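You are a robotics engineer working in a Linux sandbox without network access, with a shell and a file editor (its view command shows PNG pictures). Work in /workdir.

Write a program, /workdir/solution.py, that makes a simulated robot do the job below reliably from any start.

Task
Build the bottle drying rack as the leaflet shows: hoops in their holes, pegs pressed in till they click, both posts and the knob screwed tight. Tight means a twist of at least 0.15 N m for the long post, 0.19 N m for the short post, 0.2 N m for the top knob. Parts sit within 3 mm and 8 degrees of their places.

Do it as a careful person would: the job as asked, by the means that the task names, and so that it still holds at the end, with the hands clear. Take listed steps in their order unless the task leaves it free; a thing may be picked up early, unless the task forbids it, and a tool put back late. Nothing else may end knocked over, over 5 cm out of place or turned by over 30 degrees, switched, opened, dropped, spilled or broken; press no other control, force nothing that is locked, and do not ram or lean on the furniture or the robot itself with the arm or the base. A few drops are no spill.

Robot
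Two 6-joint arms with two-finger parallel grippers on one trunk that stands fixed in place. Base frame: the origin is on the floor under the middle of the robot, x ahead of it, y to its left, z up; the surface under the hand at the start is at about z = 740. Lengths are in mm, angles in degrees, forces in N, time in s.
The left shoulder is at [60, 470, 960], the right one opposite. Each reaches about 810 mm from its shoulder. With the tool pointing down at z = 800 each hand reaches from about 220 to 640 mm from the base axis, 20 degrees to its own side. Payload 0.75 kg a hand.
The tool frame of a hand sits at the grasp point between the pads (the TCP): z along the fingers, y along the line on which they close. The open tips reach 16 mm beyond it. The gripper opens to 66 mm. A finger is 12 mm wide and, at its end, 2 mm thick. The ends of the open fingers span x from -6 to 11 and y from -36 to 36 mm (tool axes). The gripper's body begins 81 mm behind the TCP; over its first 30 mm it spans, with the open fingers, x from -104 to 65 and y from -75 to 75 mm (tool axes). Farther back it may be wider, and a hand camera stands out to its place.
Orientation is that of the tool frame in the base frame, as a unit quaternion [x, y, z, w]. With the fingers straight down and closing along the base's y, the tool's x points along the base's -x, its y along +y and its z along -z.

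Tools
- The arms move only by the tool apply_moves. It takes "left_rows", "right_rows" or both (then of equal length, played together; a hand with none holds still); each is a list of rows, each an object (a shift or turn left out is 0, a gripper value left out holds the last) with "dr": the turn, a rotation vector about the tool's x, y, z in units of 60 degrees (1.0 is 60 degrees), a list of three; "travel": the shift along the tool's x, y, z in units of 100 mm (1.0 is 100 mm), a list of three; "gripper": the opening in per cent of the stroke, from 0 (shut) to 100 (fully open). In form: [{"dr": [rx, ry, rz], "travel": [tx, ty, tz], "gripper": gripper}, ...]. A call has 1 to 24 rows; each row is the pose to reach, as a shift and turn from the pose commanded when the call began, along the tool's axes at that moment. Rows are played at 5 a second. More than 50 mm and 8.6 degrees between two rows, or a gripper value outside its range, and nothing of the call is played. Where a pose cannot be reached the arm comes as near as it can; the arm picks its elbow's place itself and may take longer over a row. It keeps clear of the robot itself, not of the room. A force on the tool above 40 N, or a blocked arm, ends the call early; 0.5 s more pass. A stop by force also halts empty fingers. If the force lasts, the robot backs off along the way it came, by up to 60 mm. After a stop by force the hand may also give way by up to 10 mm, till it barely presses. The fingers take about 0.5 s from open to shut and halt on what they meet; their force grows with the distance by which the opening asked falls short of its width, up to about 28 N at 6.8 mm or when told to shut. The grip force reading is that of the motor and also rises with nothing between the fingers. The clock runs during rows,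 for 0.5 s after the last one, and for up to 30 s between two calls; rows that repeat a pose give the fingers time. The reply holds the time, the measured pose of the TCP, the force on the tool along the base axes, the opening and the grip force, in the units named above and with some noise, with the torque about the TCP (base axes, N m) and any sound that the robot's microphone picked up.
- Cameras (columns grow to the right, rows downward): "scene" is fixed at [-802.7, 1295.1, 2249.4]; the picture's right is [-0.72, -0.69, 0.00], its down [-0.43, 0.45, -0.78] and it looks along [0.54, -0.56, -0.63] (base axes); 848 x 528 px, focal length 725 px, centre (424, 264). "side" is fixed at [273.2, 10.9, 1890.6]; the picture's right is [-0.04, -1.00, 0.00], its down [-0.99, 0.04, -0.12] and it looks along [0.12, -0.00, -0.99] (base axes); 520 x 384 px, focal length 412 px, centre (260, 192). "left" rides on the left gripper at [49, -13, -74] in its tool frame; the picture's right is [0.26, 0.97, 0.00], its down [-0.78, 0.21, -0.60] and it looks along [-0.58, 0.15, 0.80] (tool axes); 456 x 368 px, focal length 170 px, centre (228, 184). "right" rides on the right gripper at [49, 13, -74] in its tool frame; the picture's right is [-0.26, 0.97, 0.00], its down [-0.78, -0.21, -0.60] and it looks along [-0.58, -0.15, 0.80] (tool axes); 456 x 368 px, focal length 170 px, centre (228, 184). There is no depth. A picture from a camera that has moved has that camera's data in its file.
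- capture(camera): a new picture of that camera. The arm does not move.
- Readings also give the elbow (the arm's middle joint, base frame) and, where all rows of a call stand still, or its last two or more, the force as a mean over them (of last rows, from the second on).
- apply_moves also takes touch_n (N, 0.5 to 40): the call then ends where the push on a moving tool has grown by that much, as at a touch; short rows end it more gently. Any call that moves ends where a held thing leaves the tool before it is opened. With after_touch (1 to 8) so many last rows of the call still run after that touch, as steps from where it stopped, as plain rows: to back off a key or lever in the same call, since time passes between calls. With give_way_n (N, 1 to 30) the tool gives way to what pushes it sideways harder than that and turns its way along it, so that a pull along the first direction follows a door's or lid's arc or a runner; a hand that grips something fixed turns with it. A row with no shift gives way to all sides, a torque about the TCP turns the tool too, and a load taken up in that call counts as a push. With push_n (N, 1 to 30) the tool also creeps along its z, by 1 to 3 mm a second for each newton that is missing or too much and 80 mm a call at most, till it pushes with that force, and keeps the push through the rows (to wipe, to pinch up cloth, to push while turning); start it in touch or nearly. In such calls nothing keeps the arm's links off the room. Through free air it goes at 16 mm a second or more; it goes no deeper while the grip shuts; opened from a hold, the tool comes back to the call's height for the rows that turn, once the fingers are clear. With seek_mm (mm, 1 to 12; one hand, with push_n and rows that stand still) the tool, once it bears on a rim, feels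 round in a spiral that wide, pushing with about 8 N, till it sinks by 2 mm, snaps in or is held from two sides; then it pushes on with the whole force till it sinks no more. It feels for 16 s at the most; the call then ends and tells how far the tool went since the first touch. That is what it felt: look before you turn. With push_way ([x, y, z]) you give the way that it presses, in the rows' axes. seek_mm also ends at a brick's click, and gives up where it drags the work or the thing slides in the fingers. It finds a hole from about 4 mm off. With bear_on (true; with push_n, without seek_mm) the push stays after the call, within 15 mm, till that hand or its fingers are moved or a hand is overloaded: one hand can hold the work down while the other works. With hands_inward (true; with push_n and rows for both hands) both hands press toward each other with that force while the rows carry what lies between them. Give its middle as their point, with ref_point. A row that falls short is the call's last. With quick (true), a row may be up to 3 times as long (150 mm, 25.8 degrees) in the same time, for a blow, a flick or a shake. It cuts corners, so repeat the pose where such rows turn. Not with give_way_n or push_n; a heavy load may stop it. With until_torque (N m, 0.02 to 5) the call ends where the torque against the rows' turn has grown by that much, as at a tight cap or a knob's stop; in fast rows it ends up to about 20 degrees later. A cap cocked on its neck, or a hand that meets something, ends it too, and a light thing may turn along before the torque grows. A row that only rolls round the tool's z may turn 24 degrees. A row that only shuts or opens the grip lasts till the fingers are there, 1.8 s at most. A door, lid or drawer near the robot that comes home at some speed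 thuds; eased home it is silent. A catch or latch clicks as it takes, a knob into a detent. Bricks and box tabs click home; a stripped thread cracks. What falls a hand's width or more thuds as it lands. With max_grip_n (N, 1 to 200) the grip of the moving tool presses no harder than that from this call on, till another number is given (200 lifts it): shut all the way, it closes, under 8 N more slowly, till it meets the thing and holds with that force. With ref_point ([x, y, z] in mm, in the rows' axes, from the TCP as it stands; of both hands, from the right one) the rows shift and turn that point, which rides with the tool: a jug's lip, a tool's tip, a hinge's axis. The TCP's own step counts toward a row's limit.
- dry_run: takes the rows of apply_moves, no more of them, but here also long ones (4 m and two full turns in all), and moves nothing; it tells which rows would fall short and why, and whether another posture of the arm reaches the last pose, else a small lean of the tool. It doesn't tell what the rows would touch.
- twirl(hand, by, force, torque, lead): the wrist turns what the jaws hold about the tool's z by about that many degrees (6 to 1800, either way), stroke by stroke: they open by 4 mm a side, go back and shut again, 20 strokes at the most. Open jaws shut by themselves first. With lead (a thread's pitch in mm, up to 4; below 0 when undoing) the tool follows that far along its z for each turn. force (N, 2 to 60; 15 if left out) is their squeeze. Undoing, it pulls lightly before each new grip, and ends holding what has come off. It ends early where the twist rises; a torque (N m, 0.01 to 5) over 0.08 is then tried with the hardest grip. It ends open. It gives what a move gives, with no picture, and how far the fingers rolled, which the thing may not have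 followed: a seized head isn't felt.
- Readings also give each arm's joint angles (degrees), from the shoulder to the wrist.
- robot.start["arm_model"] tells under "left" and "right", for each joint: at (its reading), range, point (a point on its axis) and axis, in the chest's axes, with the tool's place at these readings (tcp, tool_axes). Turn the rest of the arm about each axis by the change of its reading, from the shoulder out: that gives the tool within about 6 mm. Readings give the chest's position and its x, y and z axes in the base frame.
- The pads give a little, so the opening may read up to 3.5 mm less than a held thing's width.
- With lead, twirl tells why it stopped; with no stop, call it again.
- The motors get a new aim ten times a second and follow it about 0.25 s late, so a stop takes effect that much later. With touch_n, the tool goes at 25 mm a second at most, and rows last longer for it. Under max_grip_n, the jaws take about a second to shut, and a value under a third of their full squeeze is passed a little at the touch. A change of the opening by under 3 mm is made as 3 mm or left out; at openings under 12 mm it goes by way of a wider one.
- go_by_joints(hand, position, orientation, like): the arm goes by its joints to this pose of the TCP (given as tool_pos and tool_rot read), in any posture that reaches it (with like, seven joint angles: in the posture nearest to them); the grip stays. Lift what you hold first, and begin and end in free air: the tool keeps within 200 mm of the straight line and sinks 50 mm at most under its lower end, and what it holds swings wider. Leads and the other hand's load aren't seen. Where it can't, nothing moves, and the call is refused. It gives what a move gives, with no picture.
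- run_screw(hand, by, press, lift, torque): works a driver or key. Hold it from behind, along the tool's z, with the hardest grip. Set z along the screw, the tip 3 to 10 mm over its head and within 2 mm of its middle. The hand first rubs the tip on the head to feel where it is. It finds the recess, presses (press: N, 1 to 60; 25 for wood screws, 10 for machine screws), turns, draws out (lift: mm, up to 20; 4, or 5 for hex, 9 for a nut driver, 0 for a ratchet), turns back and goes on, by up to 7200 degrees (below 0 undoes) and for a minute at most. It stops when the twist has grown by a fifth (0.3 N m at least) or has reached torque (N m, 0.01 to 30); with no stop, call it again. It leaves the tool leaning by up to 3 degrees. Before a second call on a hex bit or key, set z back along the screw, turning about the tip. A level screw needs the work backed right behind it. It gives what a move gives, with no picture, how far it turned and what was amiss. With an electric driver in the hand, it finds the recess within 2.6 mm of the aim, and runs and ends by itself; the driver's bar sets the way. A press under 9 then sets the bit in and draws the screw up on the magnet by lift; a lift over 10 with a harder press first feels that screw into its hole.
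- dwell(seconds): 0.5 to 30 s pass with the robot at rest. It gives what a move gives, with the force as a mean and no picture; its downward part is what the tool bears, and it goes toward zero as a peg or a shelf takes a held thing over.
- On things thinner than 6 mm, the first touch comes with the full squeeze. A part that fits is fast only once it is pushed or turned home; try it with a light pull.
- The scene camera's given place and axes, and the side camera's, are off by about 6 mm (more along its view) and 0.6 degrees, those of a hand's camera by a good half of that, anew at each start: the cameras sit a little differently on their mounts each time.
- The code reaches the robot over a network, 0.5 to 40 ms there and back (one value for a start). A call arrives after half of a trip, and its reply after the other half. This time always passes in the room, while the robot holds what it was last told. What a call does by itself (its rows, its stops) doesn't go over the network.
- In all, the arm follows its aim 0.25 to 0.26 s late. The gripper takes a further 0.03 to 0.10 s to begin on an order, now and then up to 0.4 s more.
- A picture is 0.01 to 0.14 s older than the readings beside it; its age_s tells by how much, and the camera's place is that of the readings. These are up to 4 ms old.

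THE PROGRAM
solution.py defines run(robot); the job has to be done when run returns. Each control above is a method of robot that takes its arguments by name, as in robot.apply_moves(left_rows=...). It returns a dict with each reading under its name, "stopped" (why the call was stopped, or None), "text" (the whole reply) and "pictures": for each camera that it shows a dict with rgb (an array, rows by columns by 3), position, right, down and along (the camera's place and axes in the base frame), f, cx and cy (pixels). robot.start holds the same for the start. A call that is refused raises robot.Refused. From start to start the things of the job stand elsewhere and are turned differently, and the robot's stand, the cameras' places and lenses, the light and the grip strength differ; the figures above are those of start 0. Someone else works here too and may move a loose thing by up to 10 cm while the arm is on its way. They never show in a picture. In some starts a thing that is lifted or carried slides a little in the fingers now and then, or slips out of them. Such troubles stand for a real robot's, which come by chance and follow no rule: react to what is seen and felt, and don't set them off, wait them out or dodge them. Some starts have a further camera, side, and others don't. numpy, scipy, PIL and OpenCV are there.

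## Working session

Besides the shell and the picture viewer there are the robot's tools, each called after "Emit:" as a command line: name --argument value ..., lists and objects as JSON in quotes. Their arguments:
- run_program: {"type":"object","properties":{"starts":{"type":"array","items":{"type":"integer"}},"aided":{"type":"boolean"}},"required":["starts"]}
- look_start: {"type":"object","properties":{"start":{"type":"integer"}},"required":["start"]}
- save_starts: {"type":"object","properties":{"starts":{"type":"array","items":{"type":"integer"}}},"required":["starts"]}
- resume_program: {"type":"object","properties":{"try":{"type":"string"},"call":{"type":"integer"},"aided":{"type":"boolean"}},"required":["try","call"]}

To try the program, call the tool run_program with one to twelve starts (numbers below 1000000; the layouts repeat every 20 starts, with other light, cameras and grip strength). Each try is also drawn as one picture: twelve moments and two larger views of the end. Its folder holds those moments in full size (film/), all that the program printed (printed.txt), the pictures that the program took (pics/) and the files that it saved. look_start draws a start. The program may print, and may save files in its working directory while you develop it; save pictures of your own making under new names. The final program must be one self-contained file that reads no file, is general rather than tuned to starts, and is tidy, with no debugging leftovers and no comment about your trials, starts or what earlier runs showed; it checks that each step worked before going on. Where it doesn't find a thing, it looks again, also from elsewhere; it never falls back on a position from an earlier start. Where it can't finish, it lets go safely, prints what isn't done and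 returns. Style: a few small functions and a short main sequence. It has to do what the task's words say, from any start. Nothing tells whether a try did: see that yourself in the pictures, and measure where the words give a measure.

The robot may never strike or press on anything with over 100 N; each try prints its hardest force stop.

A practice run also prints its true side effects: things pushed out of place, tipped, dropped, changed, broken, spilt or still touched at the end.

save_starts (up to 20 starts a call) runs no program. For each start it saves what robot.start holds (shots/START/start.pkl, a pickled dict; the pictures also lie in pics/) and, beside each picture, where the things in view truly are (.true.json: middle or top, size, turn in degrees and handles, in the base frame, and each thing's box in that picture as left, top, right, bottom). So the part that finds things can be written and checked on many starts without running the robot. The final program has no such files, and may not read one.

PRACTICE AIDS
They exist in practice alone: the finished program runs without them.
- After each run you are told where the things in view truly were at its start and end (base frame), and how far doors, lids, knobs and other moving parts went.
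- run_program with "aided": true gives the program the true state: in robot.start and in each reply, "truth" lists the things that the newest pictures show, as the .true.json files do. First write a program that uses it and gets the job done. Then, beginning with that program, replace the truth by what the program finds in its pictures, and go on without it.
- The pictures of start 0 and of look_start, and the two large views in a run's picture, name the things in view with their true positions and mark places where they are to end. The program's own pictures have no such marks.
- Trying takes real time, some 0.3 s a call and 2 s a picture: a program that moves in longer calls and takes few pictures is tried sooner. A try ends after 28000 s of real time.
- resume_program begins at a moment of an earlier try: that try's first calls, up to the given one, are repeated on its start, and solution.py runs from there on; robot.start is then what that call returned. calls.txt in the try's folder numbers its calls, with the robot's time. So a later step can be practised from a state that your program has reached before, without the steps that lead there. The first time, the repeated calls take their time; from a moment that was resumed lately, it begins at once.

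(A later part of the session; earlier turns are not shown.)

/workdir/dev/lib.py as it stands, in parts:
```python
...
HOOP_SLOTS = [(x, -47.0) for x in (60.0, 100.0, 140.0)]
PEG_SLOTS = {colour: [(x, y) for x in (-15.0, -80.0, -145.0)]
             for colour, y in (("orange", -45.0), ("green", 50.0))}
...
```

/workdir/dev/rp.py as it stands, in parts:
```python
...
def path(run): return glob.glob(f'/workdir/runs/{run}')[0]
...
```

Emit:
run_program --starts '[400,401,402,403,404,405,406,407,408,409]'

```text
start 400: the program ran to its end; ended at 1020 s after 664 calls; force stops 0; side effects: none; picture: runs/039_start400/film.png
truly, at the start (base frame, mm): rack base middle [428.0, 7.0, 755.0], turned -84.0 degrees; lid hoop middle [379.0, 458.0, 783.0], turned -109.0 degrees; lid hoop middle [356.0, 392.0, 783.0], turned -109.0 degrees; lid hoop middle [334.0, 326.0, 783.0], turned -109.0 degrees; yellow crown middle [385.0, -275.0, 761.0], turned -90.0 degrees; blue crown middle [417.0, -370.0, 761.0], turned 78.0 degrees; long green peg middle [535.0, 405.0, 817.0], turned -109.0 degrees; long green peg middle [512.0, 339.0, 817.0], turned -109.0 degrees; long green peg middle [490.0, 272.0, 817.0], turned -109.0 degrees; short orange peg middle [469.0, 428.0, 789.0], turned -109.0 degrees; short orange peg middle [446.0, 361.0, 789.0], turned -109.0 degrees; short orange peg middle [423.0, 295.0, 789.0], turned -109.0 degrees; long post middle [525.0, -245.0, 804.0], turned -90.0 degrees; short post middle [363.0, -500.0, 753.0], turned 149.0 degrees; top knob middle [465.0, -241.0, 761.0], turned 119.0 degrees; peg insert middle [423.0, 369.0, 749.0], turned -109.0 degrees
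truly, at the end (base frame, mm): rack base middle [412.0, 15.0, 755.0], turned -121.0 degrees; lid hoop middle [299.0, -81.0, 795.0], turned -121.0 degrees; lid hoop middle [341.0, -12.0, 795.0], turned -122.0 degrees; lid hoop middle [320.0, -46.0, 795.0], turned -121.0 degrees; yellow crown middle [392.0, -95.0, 868.0], turned -30.0 degrees; blue crown middle [391.0, -96.0, 937.0], turned 151.0 degrees; long green peg middle [462.0, 2.0, 829.0], turned -136.0 degrees; long green peg middle [530.0, 113.0, 829.0], turned -139.0 degrees; long green peg middle [496.0, 57.0, 829.0], turned -124.0 degrees; short orange peg middle [381.0, 51.0, 801.0], turned -151.0 degrees; short orange peg middle [448.0, 162.0, 802.0], turned -129.0 degrees; short orange peg middle [415.0, 107.0, 802.0], turned -118.0 degrees; long post middle [392.0, -96.0, 817.0], turned 5.0 degrees; short post middle [392.0, -96.0, 906.0], turned 25.0 degrees; top knob middle [392.0, -96.0, 951.0], turned -71.0 degrees; peg insert middle [421.0, 370.0, 749.0], turned -109.0 degrees

start 401: the program ran to its end; ended at 1062 s after 688 calls; force stops 0; side effects: none; picture: runs/039_start401/film.png
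truly, at the start (base frame, mm): rack base middle [565.0, 74.0, 755.0], turned -99.0 degrees; lid hoop middle [409.0, 486.0, 783.0], turned -85.0 degrees; lid hoop middle [415.0, 416.0, 783.0], turned -85.0 degrees; lid hoop middle [421.0, 347.0, 783.0], turned -85.0 degrees; yellow crown middle [467.0, -219.0, 761.0], turned 97.0 degrees; blue crown middle [455.0, -335.0, 761.0], turned -90.0 degrees; long green peg middle [574.0, 500.0, 817.0], turned -85.0 degrees; long green peg middle [579.0, 430.0, 817.0], turned -85.0 degrees; long green peg middle [585.0, 361.0, 817.0], turned -85.0 degrees; short orange peg middle [504.0, 494.0, 789.0], turned -85.0 degrees; short orange peg middle [510.0, 424.0, 789.0], turned -85.0 degrees; short orange peg middle [516.0, 355.0, 789.0], turned -85.0 degrees; long post middle [575.0, -195.0, 804.0], turned -90.0 degrees; short post middle [461.0, -446.0, 753.0], turned 126.0 degrees; top knob middle [536.0, -416.0, 756.0], turned -44.0 degrees; tree insert middle [490.0, -270.0, 744.0], turned -90.0 degrees
truly, at the end (base frame, mm): rack base middle [367.0, 27.0, 755.0], turned -94.0 degrees; lid hoop middle [316.0, -29.0, 795.0], turned -94.0 degrees; lid hoop middle [313.0, -69.0, 795.0], turned -95.0 degrees; lid hoop middle [310.0, -109.0, 795.0], turned 86.0 degrees; yellow crown middle [399.0, -80.0, 868.0], turned 177.0 degrees; blue crown middle [398.0, -81.0, 937.0], turned -92.0 degrees; long green peg middle [427.0, 168.0, 829.0], turned -160.0 degrees; long green peg middle [422.0, 103.0, 829.0], turned -136.0 degrees; long green peg middle [418.0, 38.0, 829.0], turned -115.0 degrees; short orange peg middle [332.0, 175.0, 802.0], turned -128.0 degrees; short orange peg middle [328.0, 110.0, 801.0], turned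 -127.0 degrees; short orange peg middle [323.0, 45.0, 802.0], turned -136.0 degrees; long post middle [399.0, -81.0, 817.0], turned 5.0 degrees; short post middle [399.0, -81.0, 906.0], turned -53.0 degrees; top knob middle [399.0, -81.0, 951.0], turned 92.0 degrees; peg insert middle [481.0, 425.0, 749.0], turned -86.0 degrees

start 402: the program ran to its end; ended at 995 s after 639 calls; force stops 0; side effects: none; picture: runs/039_start402/film.png
truly, at the start (base frame, mm): rack base middle [426.0, -90.0, 755.0], turned -84.0 degrees; lid hoop middle [327.0, 353.0, 783.0], turned -91.0 degrees; lid hoop middle [326.0, 283.0, 783.0], turned -91.0 degrees; lid hoop middle [325.0, 213.0, 783.0], turned -91.0 degrees; yellow crown middle [372.0, -383.0, 761.0], turned 104.0 degrees; blue crown middle [388.0, -481.0, 761.0], turned 177.0 degrees; long green peg middle [492.0, 352.0, 817.0], turned -91.0 degrees; long green peg middle [491.0, 282.0, 817.0], turned -91.0 degrees; long green peg middle [490.0, 212.0, 817.0], turned -91.0 degrees; short orange peg middle [422.0, 352.0, 789.0], turned -91.0 degrees; short orange peg middle [421.0, 282.0, 789.0], turned -91.0 degrees; short orange peg middle [420.0, 212.0, 789.0], turned -91.0 degrees; long post middle [475.0, -345.0, 804.0], turned -90.0 degrees; short post middle [274.0, -130.0, 753.0], turned 99.0 degrees; top knob middle [417.0, -574.0, 756.0], turned 22.0 degrees; peg insert middle [396.0, 282.0, 749.0], turned -91.0 degrees
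truly, at the end (base frame, mm): rack base middle [370.0, -41.0, 755.0], turned -127.0 degrees; lid hoop middle [297.0, -61.0, 795.0], turned -127.0 degrees; lid hoop middle [273.0, -93.0, 795.0], turned -127.0 degrees; lid hoop middle [248.0, -124.0, 795.0], turned 53.0 degrees; yellow crown middle [339.0, -149.0, 868.0], turned 145.0 degrees; blue crown middle [339.0, -150.0, 937.0], turned -125.0 degrees; long green peg middle [498.0, 44.0, 829.0], turned -115.0 degrees; long green peg middle [458.0, -8.0, 829.0], turned -129.0 degrees; long green peg middle [419.0, -60.0, 829.0], turned -155.0 degrees; short orange peg middle [422.0, 101.0, 802.0], turned -113.0 degrees; short orange peg middle [383.0, 50.0, 802.0], turned -125.0 degrees; short orange peg middle [343.0, -2.0, 801.0], turned -121.0 degrees; long post middle [338.0, -149.0, 817.0], turned 22.0 degrees; short post middle [338.0, -149.0, 906.0], turned 5.0 degrees; top knob middle [338.0, -149.0, 951.0], turned -76.0 degrees; tree insert middle [390.0, -420.0, 744.0], turned -90.0 degrees

start 403: the program ran to its end; ended at 1298 s after 817 calls; force stops 0; side effects: none; picture: runs/039_start403/film.png
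truly, at the start (base frame, mm): rack base middle [498.0, -58.0, 755.0], turned 92.0 degrees; lid hoop middle [343.0, 339.0, 783.0], turned -84.0 degrees; lid hoop middle [350.0, 269.0, 783.0], turned -84.0 degrees; lid hoop middle [358.0, 199.0, 783.0], turned -84.0 degrees; yellow crown middle [392.0, -361.0, 761.0], turned -43.0 degrees; blue crown middle [405.0, -485.0, 761.0], turned -90.0 degrees; long green peg middle [507.0, 357.0, 817.0], turned -84.0 degrees; long green peg middle [514.0, 288.0, 817.0], turned -84.0 degrees; long green peg middle [522.0, 218.0, 817.0], turned -84.0 degrees; short orange peg middle [437.0, 349.0, 789.0], turned -84.0 degrees; short orange peg middle [445.0, 280.0, 789.0], turned -84.0 degrees; short orange peg middle [453.0, 210.0, 789.0], turned -84.0 degrees; long post middle [525.0, -345.0, 804.0], turned -90.0 degrees; short post middle [326.0, -581.0, 753.0], turned -30.0 degrees; top knob middle [593.0, -282.0, 756.0], turned 116.0 degrees; peg insert middle [420.0, 277.0, 749.0], turned -84.0 degrees
truly, at the end (base frame, mm): rack base middle [365.0, -63.0, 755.0], turned -99.0 degrees; lid hoop middle [297.0, -194.0, 795.0], turned 81.0 degrees; lid hoop middle [303.0, -155.0, 795.0], turned 81.0 degrees; lid hoop middle [309.0, -115.0, 795.0], turned -99.0 degrees; yellow crown middle [388.0, -172.0, 868.0], turned -7.0 degrees; blue crown middle [388.0, -173.0, 937.0], turned -7.0 degrees; long green peg middle [436.0, 73.0, 829.0], turned -133.0 degrees; long green peg middle [426.0, 8.0, 829.0], turned -127.0 degrees; long green peg middle [416.0, -56.0, 829.0], turned -126.0 degrees; short orange peg middle [342.0, 87.0, 801.0], turned -118.0 degrees; short orange peg middle [332.0, 23.0, 802.0], turned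 -100.0 degrees; short orange peg middle [322.0, -41.0, 802.0], turned -111.0 degrees; long post middle [388.0, -173.0, 817.0], turned 17.0 degrees; short post middle [388.0, -173.0, 906.0], turned 53.0 degrees; top knob middle [388.0, -173.0, 951.0], turned -175.0 degrees; tree insert middle [440.0, -420.0, 744.0], turned -90.0 degrees
screw_on: the short post is not where it was seen

start 404: the program ran to its end; ended at 1004 s after 647 calls; force stops 0; side effects: none; picture: runs/039_start404/film.png
truly, at the start (base frame, mm): rack base middle [382.0, 35.0, 755.0], turned -93.0 degrees; lid hoop middle [293.0, 451.0, 783.0], turned -88.0 degrees; lid hoop middle [295.0, 381.0, 783.0], turned -88.0 degrees; lid hoop middle [297.0, 311.0, 783.0], turned -88.0 degrees; yellow crown middle [335.0, -275.0, 761.0], turned -90.0 degrees; blue crown middle [355.0, -385.0, 761.0], turned -90.0 degrees; long green peg middle [458.0, 455.0, 817.0], turned -88.0 degrees; long green peg middle [460.0, 385.0, 817.0], turned -88.0 degrees; long green peg middle [462.0, 315.0, 817.0], turned -88.0 degrees; short orange peg middle [388.0, 453.0, 789.0], turned -88.0 degrees; short orange peg middle [390.0, 383.0, 789.0], turned -88.0 degrees; short orange peg middle [392.0, 313.0, 789.0], turned -88.0 degrees; long post middle [475.0, -245.0, 804.0], turned -90.0 degrees; short post middle [595.0, -288.0, 753.0], turned 132.0 degrees; top knob middle [361.0, -499.0, 756.0], turned 97.0 degrees; peg insert middle [365.0, 383.0, 749.0], turned -88.0 degrees
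truly, at the end (base frame, mm): rack base middle [344.0, 37.0, 755.0], turned -101.0 degrees; lid hoop middle [287.0, -13.0, 795.0], turned -101.0 degrees; lid hoop middle [279.0, -52.0, 795.0], turned -101.0 degrees; lid hoop middle [271.0, -91.0, 795.0], turned -101.0 degrees; yellow crown middle [363.0, -74.0, 868.0], turned -9.0 degrees; blue crown middle [363.0, -73.0, 937.0], turned -9.0 degrees; long green peg middle [421.0, 170.0, 829.0], turned -128.0 degrees; long green peg middle [408.0, 107.0, 829.0], turned -99.0 degrees; long green peg middle [396.0, 43.0, 829.0], turned -139.0 degrees; short orange peg middle [327.0, 188.0, 801.0], turned -121.0 degrees; short orange peg middle [315.0, 124.0, 801.0], turned -134.0 degrees; short orange peg middle [302.0, 61.0, 802.0], turned -131.0 degrees; long post middle [363.0, -73.0, 817.0], turned 8.0 degrees; short post middle [363.0, -73.0, 906.0], turned -28.0 degrees; top knob middle [363.0, -73.0, 951.0], turned -58.0 degrees; peg insert middle [362.0, 383.0, 749.0], turned -89.0 degrees

start 405: the program ran to its end; ended at 1113 s after 710 calls; force stops 0; side effects: none; picture: runs/039_start405/film.png
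truly, at the start (base frame, mm): rack base middle [464.0, -21.0, 755.0], turned -179.0 degrees; lid hoop middle [368.0, 347.0, 783.0], turned -103.0 degrees; lid hoop middle [352.0, 279.0, 783.0], turned -103.0 degrees; lid hoop middle [336.0, 210.0, 783.0], turned -103.0 degrees; yellow crown middle [404.0, -351.0, 761.0], turned -16.0 degrees; blue crown middle [449.0, -476.0, 761.0], turned 140.0 degrees; long green peg middle [528.0, 310.0, 817.0], turned -103.0 degrees; long green peg middle [513.0, 242.0, 817.0], turned -103.0 degrees; long green peg middle [497.0, 173.0, 817.0], turned -103.0 degrees; short orange peg middle [460.0, 326.0, 789.0], turned -103.0 degrees; short orange peg middle [444.0, 257.0, 789.0], turned -103.0 degrees; short orange peg middle [429.0, 189.0, 789.0], turned -103.0 degrees; long post middle [525.0, -345.0, 804.0], turned -90.0 degrees; short post middle [455.0, -615.0, 753.0], turned 123.0 degrees; top knob middle [610.0, -242.0, 756.0], turned -56.0 degrees; peg insert middle [420.0, 263.0, 749.0], turned -103.0 degrees
truly, at the end (base frame, mm): rack base middle [372.0, -56.0, 755.0], turned -104.0 degrees; lid hoop middle [293.0, -181.0, 795.0], turned -104.0 degrees; lid hoop middle [303.0, -143.0, 795.0], turned -103.0 degrees; lid hoop middle [312.0, -104.0, 795.0], turned -103.0 degrees; yellow crown middle [386.0, -168.0, 868.0], turned 78.0 degrees; blue crown middle [386.0, -168.0, 937.0], turned 168.0 degrees; long green peg middle [455.0, 73.0, 829.0], turned -115.0 degrees; long green peg middle [440.0, 10.0, 829.0], turned -133.0 degrees; long green peg middle [424.0, -54.0, 829.0], turned -134.0 degrees; short orange peg middle [363.0, 95.0, 802.0], turned -150.0 degrees; short orange peg middle [347.0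, 32.0, 802.0], turned -135.0 degrees; short orange peg middle [332.0, -31.0, 802.0], turned -120.0 degrees; long post middle [386.0, -168.0, 817.0], turned 16.0 degrees; short post middle [386.0, -168.0, 906.0], turned 24.0 degrees; top knob middle [386.0, -168.0, 951.0], turned 91.0 degrees; tree insert middle [440.0, -420.0, 744.0], turned -90.0 degrees

start 406: the program ran to its end; ended at 1044 s after 674 calls; force stops 0; side effects: none; picture: runs/039_start406/film.png
truly, at the start (base frame, mm): rack base middle [458.0, -32.0, 755.0], turned -63.0 degrees; lid hoop middle [363.0, 388.0, 783.0], turned -87.0 degrees; lid hoop middle [366.0, 318.0, 783.0], turned -87.0 degrees; lid hoop middle [370.0, 248.0, 783.0], turned -87.0 degrees; yellow crown middle [383.0, -329.0, 761.0], turned -90.0 degrees; blue crown middle [403.0, -439.0, 761.0], turned -90.0 degrees; long green peg middle [527.0, 396.0, 817.0], turned -87.0 degrees; long green peg middle [531.0, 327.0, 817.0], turned -87.0 degrees; long green peg middle [535.0, 257.0, 817.0], turned -87.0 degrees; short orange peg middle [457.0, 393.0, 789.0], turned -87.0 degrees; short orange peg middle [461.0, 323.0, 789.0], turned -87.0 degrees; short orange peg middle [465.0, 253.0, 789.0], turned -87.0 degrees; long post middle [523.0, -299.0, 804.0], turned -90.0 degrees; short post middle [523.0, -374.0, 784.0], turned -90.0 degrees; top knob middle [523.0, -449.0, 761.0], turned -90.0 degrees; peg insert middle [436.0, 322.0, 749.0], turned -87.0 degrees
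truly, at the end (base frame, mm): rack base middle [418.0, -5.0, 755.0], turned -126.0 degrees; lid hoop middle [345.0, -26.0, 795.0], turned -125.0 degrees; lid hoop middle [322.0, -59.0, 795.0], turned -125.0 degrees; lid hoop middle [299.0, -92.0, 795.0], turned -125.0 degrees; yellow crown middle [390.0, -114.0, 868.0], turned -34.0 degrees; blue crown middle [389.0, -113.0, 937.0], turned -34.0 degrees; long green peg middle [543.0, 84.0, 829.0], turned -113.0 degrees; long green peg middle [505.0, 31.0, 829.0], turned -125.0 degrees; long green peg middle [468.0, -22.0, 829.0], turned -125.0 degrees; short orange peg middle [466.0, 140.0, 802.0], turned -100.0 degrees; short orange peg middle [428.0, 87.0, 801.0], turned -118.0 degrees; short orange peg middle [390.0, 34.0, 801.0], turned -104.0 degrees; long post middle [390.0, -113.0, 817.0], turned 17.0 degrees; short post middle [390.0, -113.0, 906.0], turned 2.0 degrees; top knob middle [390.0, -113.0, 951.0], turned 95.0 degrees; tree insert middle [438.0, -374.0, 744.0], turned -90.0 degrees
screw_on: the top knob is not where it was seen

start 407: the program ran to its end; ended at 1184 s after 739 calls; force stops 0; side effects: none; picture: runs/039_start407/film.png
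truly, at the start (base frame, mm): rack base middle [494.0, -69.0, 755.0], turned -87.0 degrees; lid hoop middle [339.0, 354.0, 783.0], turned -83.0 degrees; lid hoop middle [348.0, 284.0, 783.0], turned -83.0 degrees; lid hoop middle [356.0, 215.0, 783.0], turned -83.0 degrees; yellow crown middle [385.0, -375.0, 761.0], turned -90.0 degrees; blue crown middle [405.0, -485.0, 761.0], turned -90.0 degrees; long green peg middle [503.0, 374.0, 817.0], turned -83.0 degrees; long green peg middle [512.0, 304.0, 817.0], turned -83.0 degrees; long green peg middle [520.0, 235.0, 817.0], turned -83.0 degrees; short orange peg middle [434.0, 365.0, 789.0], turned -83.0 degrees; short orange peg middle [442.0, 296.0, 789.0], turned -83.0 degrees; short orange peg middle [451.0, 226.0, 789.0], turned -83.0 degrees; long post middle [525.0, -345.0, 804.0], turned -90.0 degrees; short post middle [317.0, -163.0, 753.0], turned -160.0 degrees; top knob middle [336.0, -565.0, 756.0], turned 84.0 degrees; peg insert middle [417.0, 293.0, 749.0], turned -83.0 degrees
truly, at the end (base frame, mm): rack base middle [382.0, -48.0, 755.0], turned -102.0 degrees; lid hoop middle [324.0, -97.0, 795.0], turned -102.0 degrees; lid hoop middle [315.0, -137.0, 795.0], turned -102.0 degrees; lid hoop middle [308.0, -176.0, 795.0], turned -102.0 degrees; yellow crown middle [400.0, -159.0, 868.0], turned -10.0 degrees; blue crown middle [399.0, -159.0, 937.0], turned -10.0 degrees; long green peg middle [461.0, 83.0, 829.0], turned -105.0 degrees; long green peg middle [447.0, 20.0, 829.0], turned -130.0 degrees; long green peg middle [434.0, -44.0, 829.0], turned -129.0 degrees; short orange peg middle [368.0, 103.0, 801.0], turned -115.0 degrees; short orange peg middle [354.0, 39.0, 801.0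], turned -116.0 degrees; short orange peg middle [341.0, -24.0, 802.0], turned -113.0 degrees; long post middle [399.0, -159.0, 817.0], turned 17.0 degrees; short post middle [399.0, -159.0, 906.0], turned 121.0 degrees; top knob middle [399.0, -159.0, 951.0], turned -7.0 degrees; tree insert middle [440.0, -420.0, 744.0], turned -90.0 degrees
screw_on: the short post is not where it was seen

start 408: the program ran to its end; ended at 1251 s after 792 calls; force stops 0; side effects: none; picture: runs/039_start408/film.png
truly, at the start (base frame, mm): rack base middle [508.0, -130.0, 755.0], turned -89.0 degrees; lid hoop middle [401.0, 290.0, 783.0], turned -95.0 degrees; lid hoop middle [395.0, 220.0, 783.0], turned -95.0 degrees; lid hoop middle [388.0, 150.0, 783.0], turned -95.0 degrees; yellow crown middle [435.0, -425.0, 761.0], turned -90.0 degrees; blue crown middle [455.0, -535.0, 761.0], turned -90.0 degrees; long green peg middle [566.0, 275.0, 817.0], turned -95.0 degrees; long green peg middle [559.0, 205.0, 817.0], turned -95.0 degrees; long green peg middle [553.0, 135.0, 817.0], turned -95.0 degrees; short orange peg middle [496.0, 281.0, 789.0], turned -95.0 degrees; short orange peg middle [489.0, 211.0, 789.0], turned -95.0 degrees; short orange peg middle [483.0, 142.0, 789.0], turned -95.0 degrees; long post middle [575.0, -395.0, 804.0], turned -90.0 degrees; short post middle [711.0, -376.0, 753.0], turned 24.0 degrees; top knob middle [366.0, -256.0, 756.0], turned -148.0 degrees; red tape gun middle [504.0, 719.0, 769.0], turned 10.0 degrees
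truly, at the end (base frame, mm): rack base middle [378.0, -90.0, 755.0], turned -93.0 degrees; lid hoop middle [326.0, -187.0, 795.0], turned -93.0 degrees; lid hoop middle [324.0, -227.0, 795.0], turned -93.0 degrees; lid hoop middle [328.0, -147.0, 795.0], turned -93.0 degrees; yellow crown middle [412.0, -196.0, 868.0], turned -90.0 degrees; blue crown middle [412.0, -196.0, 937.0], turned -91.0 degrees; long green peg middle [434.0, 53.0, 829.0], turned -134.0 degrees; long green peg middle [432.0, -12.0, 829.0], turned -123.0 degrees; long green peg middle [428.0, -77.0, 829.0], turned -135.0 degrees; short orange peg middle [340.0, 58.0, 802.0], turned -123.0 degrees; short orange peg middle [336.0, -7.0, 801.0], turned -125.0 degrees; short orange peg middle [333.0, -72.0, 801.0], turned -112.0 degrees; long post middle [412.0, -196.0, 817.0], turned -7.0 degrees; short post middle [412.0, -196.0, 906.0], turned 170.0 degrees; top knob middle [412.0, -196.0, 951.0], turned 10.0 degrees; tree insert middle [485.0, -474.0, 744.0], turned -89.0 degrees

start 409: the program ran to its end; ended at 1101 s after 721 calls; force stops 0; side effects: none; picture: runs/039_start409/film.png
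truly, at the start (base frame, mm): rack base middle [434.0, -87.0, 755.0], turned -94.0 degrees; lid hoop middle [377.0, 351.0, 783.0], turned -94.0 degrees; lid hoop middle [372.0, 281.0, 783.0], turned -94.0 degrees; lid hoop middle [367.0, 211.0, 783.0], turned -94.0 degrees; yellow crown middle [384.0, -366.0, 761.0], turned -89.0 degrees; blue crown middle [403.0, -474.0, 761.0], turned -88.0 degrees; long green peg middle [541.0, 339.0, 817.0], turned -94.0 degrees; long green peg middle [536.0, 269.0, 817.0], turned -94.0 degrees; long green peg middle [531.0, 200.0, 817.0], turned -94.0 degrees; short orange peg middle [472.0, 344.0, 789.0], turned -94.0 degrees; short orange peg middle [467.0, 274.0, 789.0], turned -94.0 degrees; short orange peg middle [462.0, 205.0, 789.0], turned -94.0 degrees; long post middle [523.0, -334.0, 804.0], turned -89.0 degrees; short post middle [461.0, -490.0, 758.0], turned 126.0 degrees; top knob middle [471.0, -611.0, 756.0], turned 138.0 degrees; peg insert middle [442.0, 276.0, 749.0], turned -94.0 degrees
truly, at the end (base frame, mm): rack base middle [370.0, -64.0, 755.0], turned -100.0 degrees; lid hoop middle [314.0, -115.0, 795.0], turned -100.0 degrees; lid hoop middle [307.0, -155.0, 795.0], turned -100.0 degrees; lid hoop middle [300.0, -194.0, 795.0], turned -100.0 degrees; yellow crown middle [392.0, -174.0, 868.0], turned -98.0 degrees; blue crown middle [392.0, -174.0, 937.0], turned -8.0 degrees; long green peg middle [444.0, 70.0, 829.0], turned -154.0 degrees; long green peg middle [433.0, 6.0, 829.0], turned -131.0 degrees; long green peg middle [422.0, -58.0, 829.0], turned -137.0 degrees; short orange peg middle [350.0, 87.0, 801.0], turned -132.0 degrees; short orange peg middle [339.0, 22.0, 801.0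], turned -127.0 degrees; short orange peg middle [328.0, -42.0, 802.0], turned -126.0 degrees; long post middle [392.0, -174.0, 817.0], turned 7.0 degrees; short post middle [392.0, -174.0, 906.0], turned 92.0 degrees; top knob middle [392.0, -174.0, 951.0], turned -11.0 degrees; tree insert middle [436.0, -406.0, 744.0], turned -89.0 degrees
```

```bash
cd /workdir && ls runs/039_start400 && for s in 400 401 402 403 404 405 406 407 408 409; do echo "== $s: $(cat runs/039_start$s/printed.txt | tr '\n' '|' | cut -c1-300)"; done; head -5 runs/039_start400/calls.txt | cut -c1-250; tail -12 runs/039_start400/calls.txt | cut -c1-250; cat dev/off.py | head -40
```

```text
calls.txt
film
film.png
pics
printed.txt
solution.py
== 400: 
== 401: 
== 402: 
== 403: screw_on: the short post is not where it was seen|
== 404: 
== 405: 
== 406: screw_on: the top knob is not where it was seen|
== 407: screw_on: the short post is not where it was seen|
== 408: 
== 409: 
1 3.8 s apply_moves
2 5.7 s apply_moves
3 9.4 s apply_moves
4 9.4 s capture
5 12.6 s apply_moves
653 1000.7 s apply_moves
654 1001.4 s apply_moves
655 1002.1 s apply_moves
656 1003.1 s apply_moves
657 1004.2 s apply_moves
658 1006.1 s apply_moves
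659 1007.6 s apply_moves
660 1010.8 s apply_moves
661 1010.8 s capture
662 1015.0 s apply_moves
663 1015.0 s capture
664 1020.4 s apply_moves
"""offline helpers"""
import sys,pickle,time,glob; sys.path.insert(0,'/workdir/dev')
from lib import *
import lib
np.set_printoptions(precision=1,suppress=True,linewidth=200)
def load(run):
    C=pickle.load(open(glob.glob(f'/workdir/runs/{run}*/log.pkl')[0] if not run.endswith('.pkl') else run,'rb'))
    class R: start=C[0][2]
    global B; B=lib.B=Bench(R); A={'left':B.left,'right':B.right}; P=[]; truth={}
    for i,(n,k,r) in enumerate(C):
        if 'left_tool_pos' in r:
            for a in A.values(): a.read(r)
        if n=='capture' and k['camera'] in A:
            a=A[k['camera']]; p=Picture(r['pictures'][a.name],a); p.n=i; p.truth=r.get('truth'); P.append(p)
    return C,A,P
def draw(p,scene,k=2,edges=False):
    im=cv2.resize(p.rgb.astype(np.uint8),None,fx=k,fy=k,interpolation=cv2.INTER_CUBIC)
    for (t,c),(pts,pl,nr) in outline(p,scene,set(scene)).items():
        miss,clear=find_edges(p,c,pl,nr,2)
        for q,m,cl in zip(pl,miss,clear):
            cv2.circle(im,tuple(np.round(((q+.5)*k-.5)*16).astype(int)),10,(255,0,255) if cl and abs(m)<1 else (255,0,0),-1,cv2.LINE_AA,4)
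    cs,_=cv2.findContours(cv2.resize(p.blind.astype(np.uint8),None,fx=k,fy=k,interpolation=cv2.INTER_NEAREST),cv2.RETR_LIST,cv2.CHAIN_APPROX_NONE)
    cv2.drawContours(im,cs,-1,(0,255,255),1)
    cv2.putText(im,str(getattr(p,'n','')),(3,14),0,.5,(255,255,0),1)
    return im
def show(ims,cols=3,name='a'):
    h=max(i.shape[0] for i in ims); w=max(i.shape[1] for i in ims)
    M=np.zeros((h*((len(ims)+cols-1)//cols),w*min(cols,len(ims)),3),np.uint8)
    for i,im in enumerate(ims):
        if im.ndim==2: im=np.repeat((np.clip(im,0,1)*255).astype(np.uint8)[...,None],3,2)
        M[(i//cols)*h:(i//cols)*h+im.shape[0],(i%cols)*w:(i%cols)*w+im.shape[1]]=im
    cv2.imwrite(f'/workdir/view/{name}.png',M[...,::-1])
def xyw(pose): return np.r_[pose[:3,3],bearing(pose[:,0]),lean(pose)]
def calibrated(run):
    C,A,P=load(run); base=B.base; views=[]
    for p in P:
        if sum(v.arm is p.arm for v in views)<6 and sight_base(p,base) is not None: views.append(p)
    B.fingers={a:sight_fingers(a,[p for p in views if p.arm is a]) for a in A.values()}
    solve_offsets(views,B.fingers,[base])
    for p in P: p.place()
```

View /workdir/runs/039_start403/film.png

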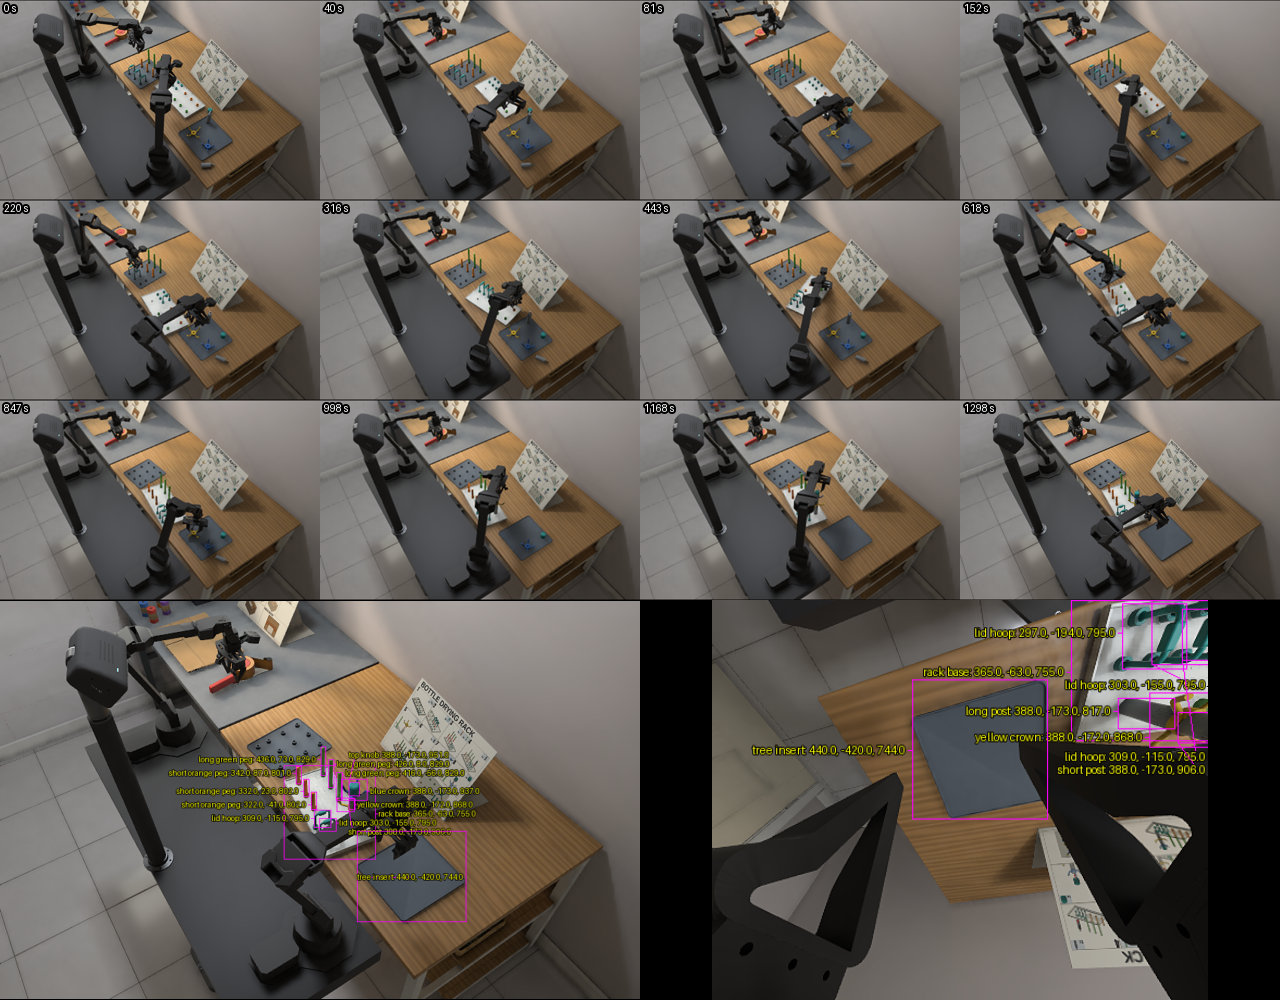

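```bash
cd /workdir/dev && cat > chk39.py <<'E'
import numpy as np, sys
sys.path.insert(0,'.')
from lib import HOOP_SLOTS, PEG_SLOTS
import lib
D={
400:"412 15 -121|299 -81 -121;341 -12 -122;320 -46 -121|392 -95 -30;391 -96 151|462 2;530 113;496 57|381 51;448 162;415 107|392 -96",
401:"367 27 -94|316 -29 -94;313 -69 -95;310 -109 86|399 -80 177;398 -81 -92|427 168;422 103;418 38|332 175;328 110;323 45|399 -81",
402:"370 -41 -127|297 -61 -127;273 -93 -127;248 -124 53|339 -149 145;339 -150 -125|498 44;458 -8;419 -60|422 101;383 50;343 -2|338 -149",
403:"365 -63 -99|297 -194 81;303 -155 81;309 -115 -99|388 -172 -7;388 -173 -7|436 73;426 8;416 -56|342 87;332 23;322 -41|388 -173",
404:"344 37 -101|287 -13 -101;279 -52 -101;271 -91 -101|363 -74 -9;363 -73 -9|421 170;408 107;396 43|327 188;315 124;302 61|363 -73",
405:"372 -56 -104|293 -181 -104;303 -143 -103;312 -104 -103|386 -168 78;386 -168 168|455 73;440 10;424 -54|363 95;347 32;332 -31|386 -168",
406:"418 -5 -126|345 -26 -125;322 -59 -125;299 -92 -125|390 -114 -34;389 -113 -34|543 84;505 31;468 -22|466 140;428 87;390 34|390 -113",
407:"382 -48 -102|324 -97 -102;315 -137 -102;308 -176 -102|400 -159 -10;399 -159 -10|461 83;447 20;434 -44|368 103;354 39;341 -24|399 -159",
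408:"378 -90 -93|326 -187 -93;324 -227 -93;328 -147 -93|412 -196 -90;412 -196 -91|434 53;432 -12;428 -77|340 58;336 -7;333 -72|412 -196",
409:"370 -64 -100|314 -115 -100;307 -155 -100;300 -194 -100|392 -174 -98;392 -174 -8|444 70;433 6;422 -58|350 87;339 22;328 -42|392 -174"}
T=np.array(lib.TOWER if hasattr(lib,'TOWER') else lib.TOWER_SLOT)[:2]
for s,d in D.items():
    g=[np.array([[float(x) for x in p.split()] for p in q.split(';')]) for q in d.split('|')]
    b=g[0][0]; slots=[HOOP_SLOTS,[T],PEG_SLOTS['green'],PEG_SLOTS['orange'],[T]]
    best=None
    for a in np.radians(b[2]+np.linspace(-.5,.5,11)):
        R=np.array([[np.cos(a),np.sin(a)],[-np.sin(a),np.cos(a)]])
        e=[max(min(np.linalg.norm(R@(p[:2]-b[:2])-np.array(k)[:2]) for k in sl) for p in P) for P,sl in zip(g[1:],slots)]
        if best is None or e[2]+e[3]<best[2]+best[3]: best=e
    ya=lambda P,m:max(abs((p[2]-b[2]+m/2)%m-m/2) for p in P)
    print(s,'mm hoop/crown/green/orange/tower',np.round(best,1),'deg hoop',ya(g[1],180),'crown',ya(g[2],90))
E
grep -n "^TOWER\|^HOOP_SLOTS\|^PEG_SLOTS" lib.py; python3 chk39.py
```

```text
101:HOOP_SLOTS = [(x, -47.0) for x in (60.0, 100.0, 140.0)]
102:PEG_SLOTS = {colour: [(x, y) for x in (-15.0, -80.0, -145.0)]Traceback (most recent call last):
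  File "/workdir/dev/chk39.py", line 16, in <module>
    T=np.array(lib.TOWER if hasattr(lib,'TOWER') else lib.TOWER_SLOT)[:2]
                                                      ^^^^^^^^^^^^^^
AttributeError: module 'lib' has no attribute 'TOWER_SLOT'
```

```bash
cd /workdir && cmp solution.py runs/039_start400/solution.py && grep -n "#" solution.py | grep -v "^[0-9]*:# ---" | cut -c1-170; sed -n 1,30p solution.py; cat src/80_main.py
```

```text
95:# A shape is a list of convex pieces, each (corner points, colour).
233:        self.seat = None     # its pose on the base, once it is in place
234:        self.carrier = self  # the base, once it is fast on it
315:            if colour == "orange":  # wood has the same hue, but is paler
318:        if colour == "glossy teal":  # its wall mirrors the table
553:JOINT_STIFFNESS = np.array([1.0, 4.3, 4.6, 1.0, 1.6, 0.3])  # N m for each degree
556:STAND = (195.0, 842.0)  # the front and the top of the robot's own stand
569:        self.cast = 0.0         # the camera's colour cast
571:        self.snaps = 0          # the clicks that it has heard
572:        self.mishaps = []       # the postures in which the present step went wrong
805:PROPPED = [shift(z=6) @ turn(z=way) @ turn(y=20) @ turn(z=-way) for way in range(0, 360, 45)]  # on something's edge
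814:        self.period = period  # it looks the same after such a turn about its axis
815:        self.grips = grips    # where it can be held, the best first
816:        self.rest = rest      # its axis' height when it lies on its side
817:        self.rise = rise      # what it adds to the tower's height
847:        self.dead_ends = []  # the base's poses in which the present step found no way
979:CLEAR = 35.0  # how far the hand stands back from a grip
1096:# How far the hand may lean from a part's axis to set it on the base, to stand it up and to shift it as it lies.
1295:# Views are (x, y) looked at, the hand's height and its roll.
1396:# Places on the table are complex numbers here; the base's pose is (centre, facing).
1398:PIVOT = 175.0  # the radius of gyration of the base's friction
1593:# Aims round a seat, along and across the pads. The camera judges depth, which lies along them, least well.
1780:WRIST = 150.0  # how far the wrist rolls each way
1781:TIGHT = {"long post": 0.15, "short post": 0.19, "top knob": 0.2}  # N m
1783:CROWN_LEAD = 2.0  # a crown is set this far back, as the part tightened on it drags it along
1879:MISHAPS = (Trouble, ValueError, LookupError, TypeError, cv2.error)  # a useless picture can upset a fit
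"""Builds the bottle drying rack: hoops, pegs, then the tower of posts, crowns and knob.

Each arm first calibrates itself on the rack base. Things are found by their colours and
measured by fitting the outlines of simple models to the hand cameras' pictures.
Lengths are in mm, angles in degrees, poses are 4 x 4 matrices.
"""
import collections
import copy
import functools
import itertools

import cv2
import numpy as np
from numpy.linalg import inv, norm
from scipy.optimize import least_squares
from scipy.spatial import ConvexHull, cKDTree
from scipy.spatial.transform import Rotation

TABLE = 740.0
UP = np.array([0.0, 0.0, 1.0])


class Trouble(Exception):
    """A step did not work out."""


class Moved(Trouble):
    """A thing is not where it was last seen."""

    def __init__(self, thing):
# ------------------------------------------------------------------ the job

ATTEMPTS = 6
MISHAPS = (Trouble, ValueError, LookupError, TypeError, cv2.error)  # a useless picture can upset a fit


def back_off(bench, arm):
    """Gets a hand clear of the work. It keeps a loose part that it still holds."""
    if arm.held and arm.held.seat is None and arm.holds(arm.width):
        arm.relax()
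        arm.glide(raised(arm, arm.pose, arm.pose[2, 3] + 30), pace=7)
    elif arm.held or arm.pose[2, 3] < TABLE + 245:
        let_go(arm)
    park(bench, arm)


def recover(bench, attempt):
    """Takes stock after a mishap. A part in hand gets a second try before it is laid down."""
    for arm in sorted(bench.arms, key=lambda arm: arm.pose[2, 3]):
        back_off(bench, arm)
    for arm in bench.arms:
        if arm.held:
            view_base(bench, arm, ELSEWHERE[attempt % len(ELSEWHERE)][3])
            if attempt % 3:
                return
            lay_down(bench, arm)
            park(bench, arm)
    look_round(bench, attempt - 1)


def persist(bench, step, *details):
    """Does a step, and does it again after each mishap."""
    bench.dead_ends.clear()
    for arm in bench.arms:
        arm.mishaps.clear()
    for attempt in range(ATTEMPTS):
        try:
            if attempt and bench.area:
                recover(bench, attempt)
            return step(bench, *details)
        except MISHAPS as trouble:
            print(f"{step.__name__}: {trouble}")
            for arm in bench.arms:
                arm.mishaps.append(arm.joints)
    raise Trouble(f"{step.__name__} failed {ATTEMPTS} times")


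def stand_down(bench, arm):
    """Leaves a hand empty and clear of the rack."""
    for _ in range(ATTEMPTS):
        try:
            back_off(bench, arm)
            if not arm.held:
                return
            lay_down(bench, arm)
        except MISHAPS as trouble:
            print(f"stand_down: {trouble}")


def build(bench):
    persist(bench, survey)
    persist(bench, count_parts)
    for _ in HOOP_SLOTS:
        persist(bench, set_hoop)
    persist(bench, straighten_hoops)
    for _ in itertools.chain(*PEG_SLOTS.values()):
        persist(bench, press_peg)
    for post, crown in zip(bench.posts, bench.crowns):
        persist(bench, screw_on, post)
        persist(bench, set_crown, crown)
    persist(bench, screw_on, bench.knob)
    persist(bench, straighten_hoops)


def run(robot):
    bench = Bench(robot)
    try:
        build(bench)
    except MISHAPS as trouble:
        print(f"Not done: {trouble}. Not in place: {[part for part in bench.parts if part.seat is None]}")
    for arm in sorted(bench.arms, key=lambda arm: arm.pose[2, 3]):
        stand_down(bench, arm)
```

```bash
cd /workdir/dev && sed -n 100,108p lib.py && grep -n "def tower_seat" -A5 lib.py
```

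```text
BASE_HALF = (180.0, 90.0)
HOOP_SLOTS = [(x, -47.0) for x in (60.0, 100.0, 140.0)]
PEG_SLOTS = {colour: [(x, y) for x in (-15.0, -80.0, -145.0)]
             for colour, y in (("orange", -45.0), ("green", 50.0))}
STUD = (105.0, 40.0)
PIN = 12.0
PEG_LENGTH = {"orange": 87.0, "green": 142.0}
POST_BODY = {"long post": 95.0, "short post": 55.0}
STUD_LENGTH = 24.0
877:    def tower_seat(self):
878-        """The seat of the tower's next part."""
879-        return shift(*STUD, FLOOR + sum(part.rise for part in self.seated()))
880-
881-    def ground(self, point):
882-        """The height of the surface at a point."""
```

```bash
cd /workdir/dev && sed -i 's/^T=.*/T=np.array(lib.STUD)/' chk39.py && python3 chk39.py; cd /workdir; cmp solution.py dev/solution_039.py && echo same
```

```text
400 mm hoop/crown/green/orange/tower [0.6 1.1 0.7 0.5 0.4] deg hoop 1.0 crown 2.0
401 mm hoop/crown/green/orange/tower [0.6 1.6 0.6 0.3 0.7] deg hoop 1.0 crown 2.0
402 mm hoop/crown/green/orange/tower [1.5 1.6 0.6 0.6 0.3] deg hoop 0.0 crown 2.0
403 mm hoop/crown/green/orange/tower [0.5 1.1 0.7 0.9 0.7] deg hoop 0.0 crown 2.0
404 mm hoop/crown/green/orange/tower [0.9 0.9 0.8 1.  0.9] deg hoop 0.0 crown 2.0
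405 mm hoop/crown/green/orange/tower [1.2 0.5 0.7 0.6 0.5] deg hoop 1.0 crown 2.0
406 mm hoop/crown/green/orange/tower [0.6 0.9 0.6 0.9 0.8] deg hoop 1.0 crown 2.0
407 mm hoop/crown/green/orange/tower [1.1 0.5 0.6 0.7 0.5] deg hoop 0.0 crown 2.0
408 mm hoop/crown/green/orange/tower [1.  1.4 0.7 1.2 1.4] deg hoop 0.0 crown 3.0
409 mm hoop/crown/green/orange/tower [0.6 0.5 0.4 0.6 0.5] deg hoop 0.0 crown 2.0
same
```

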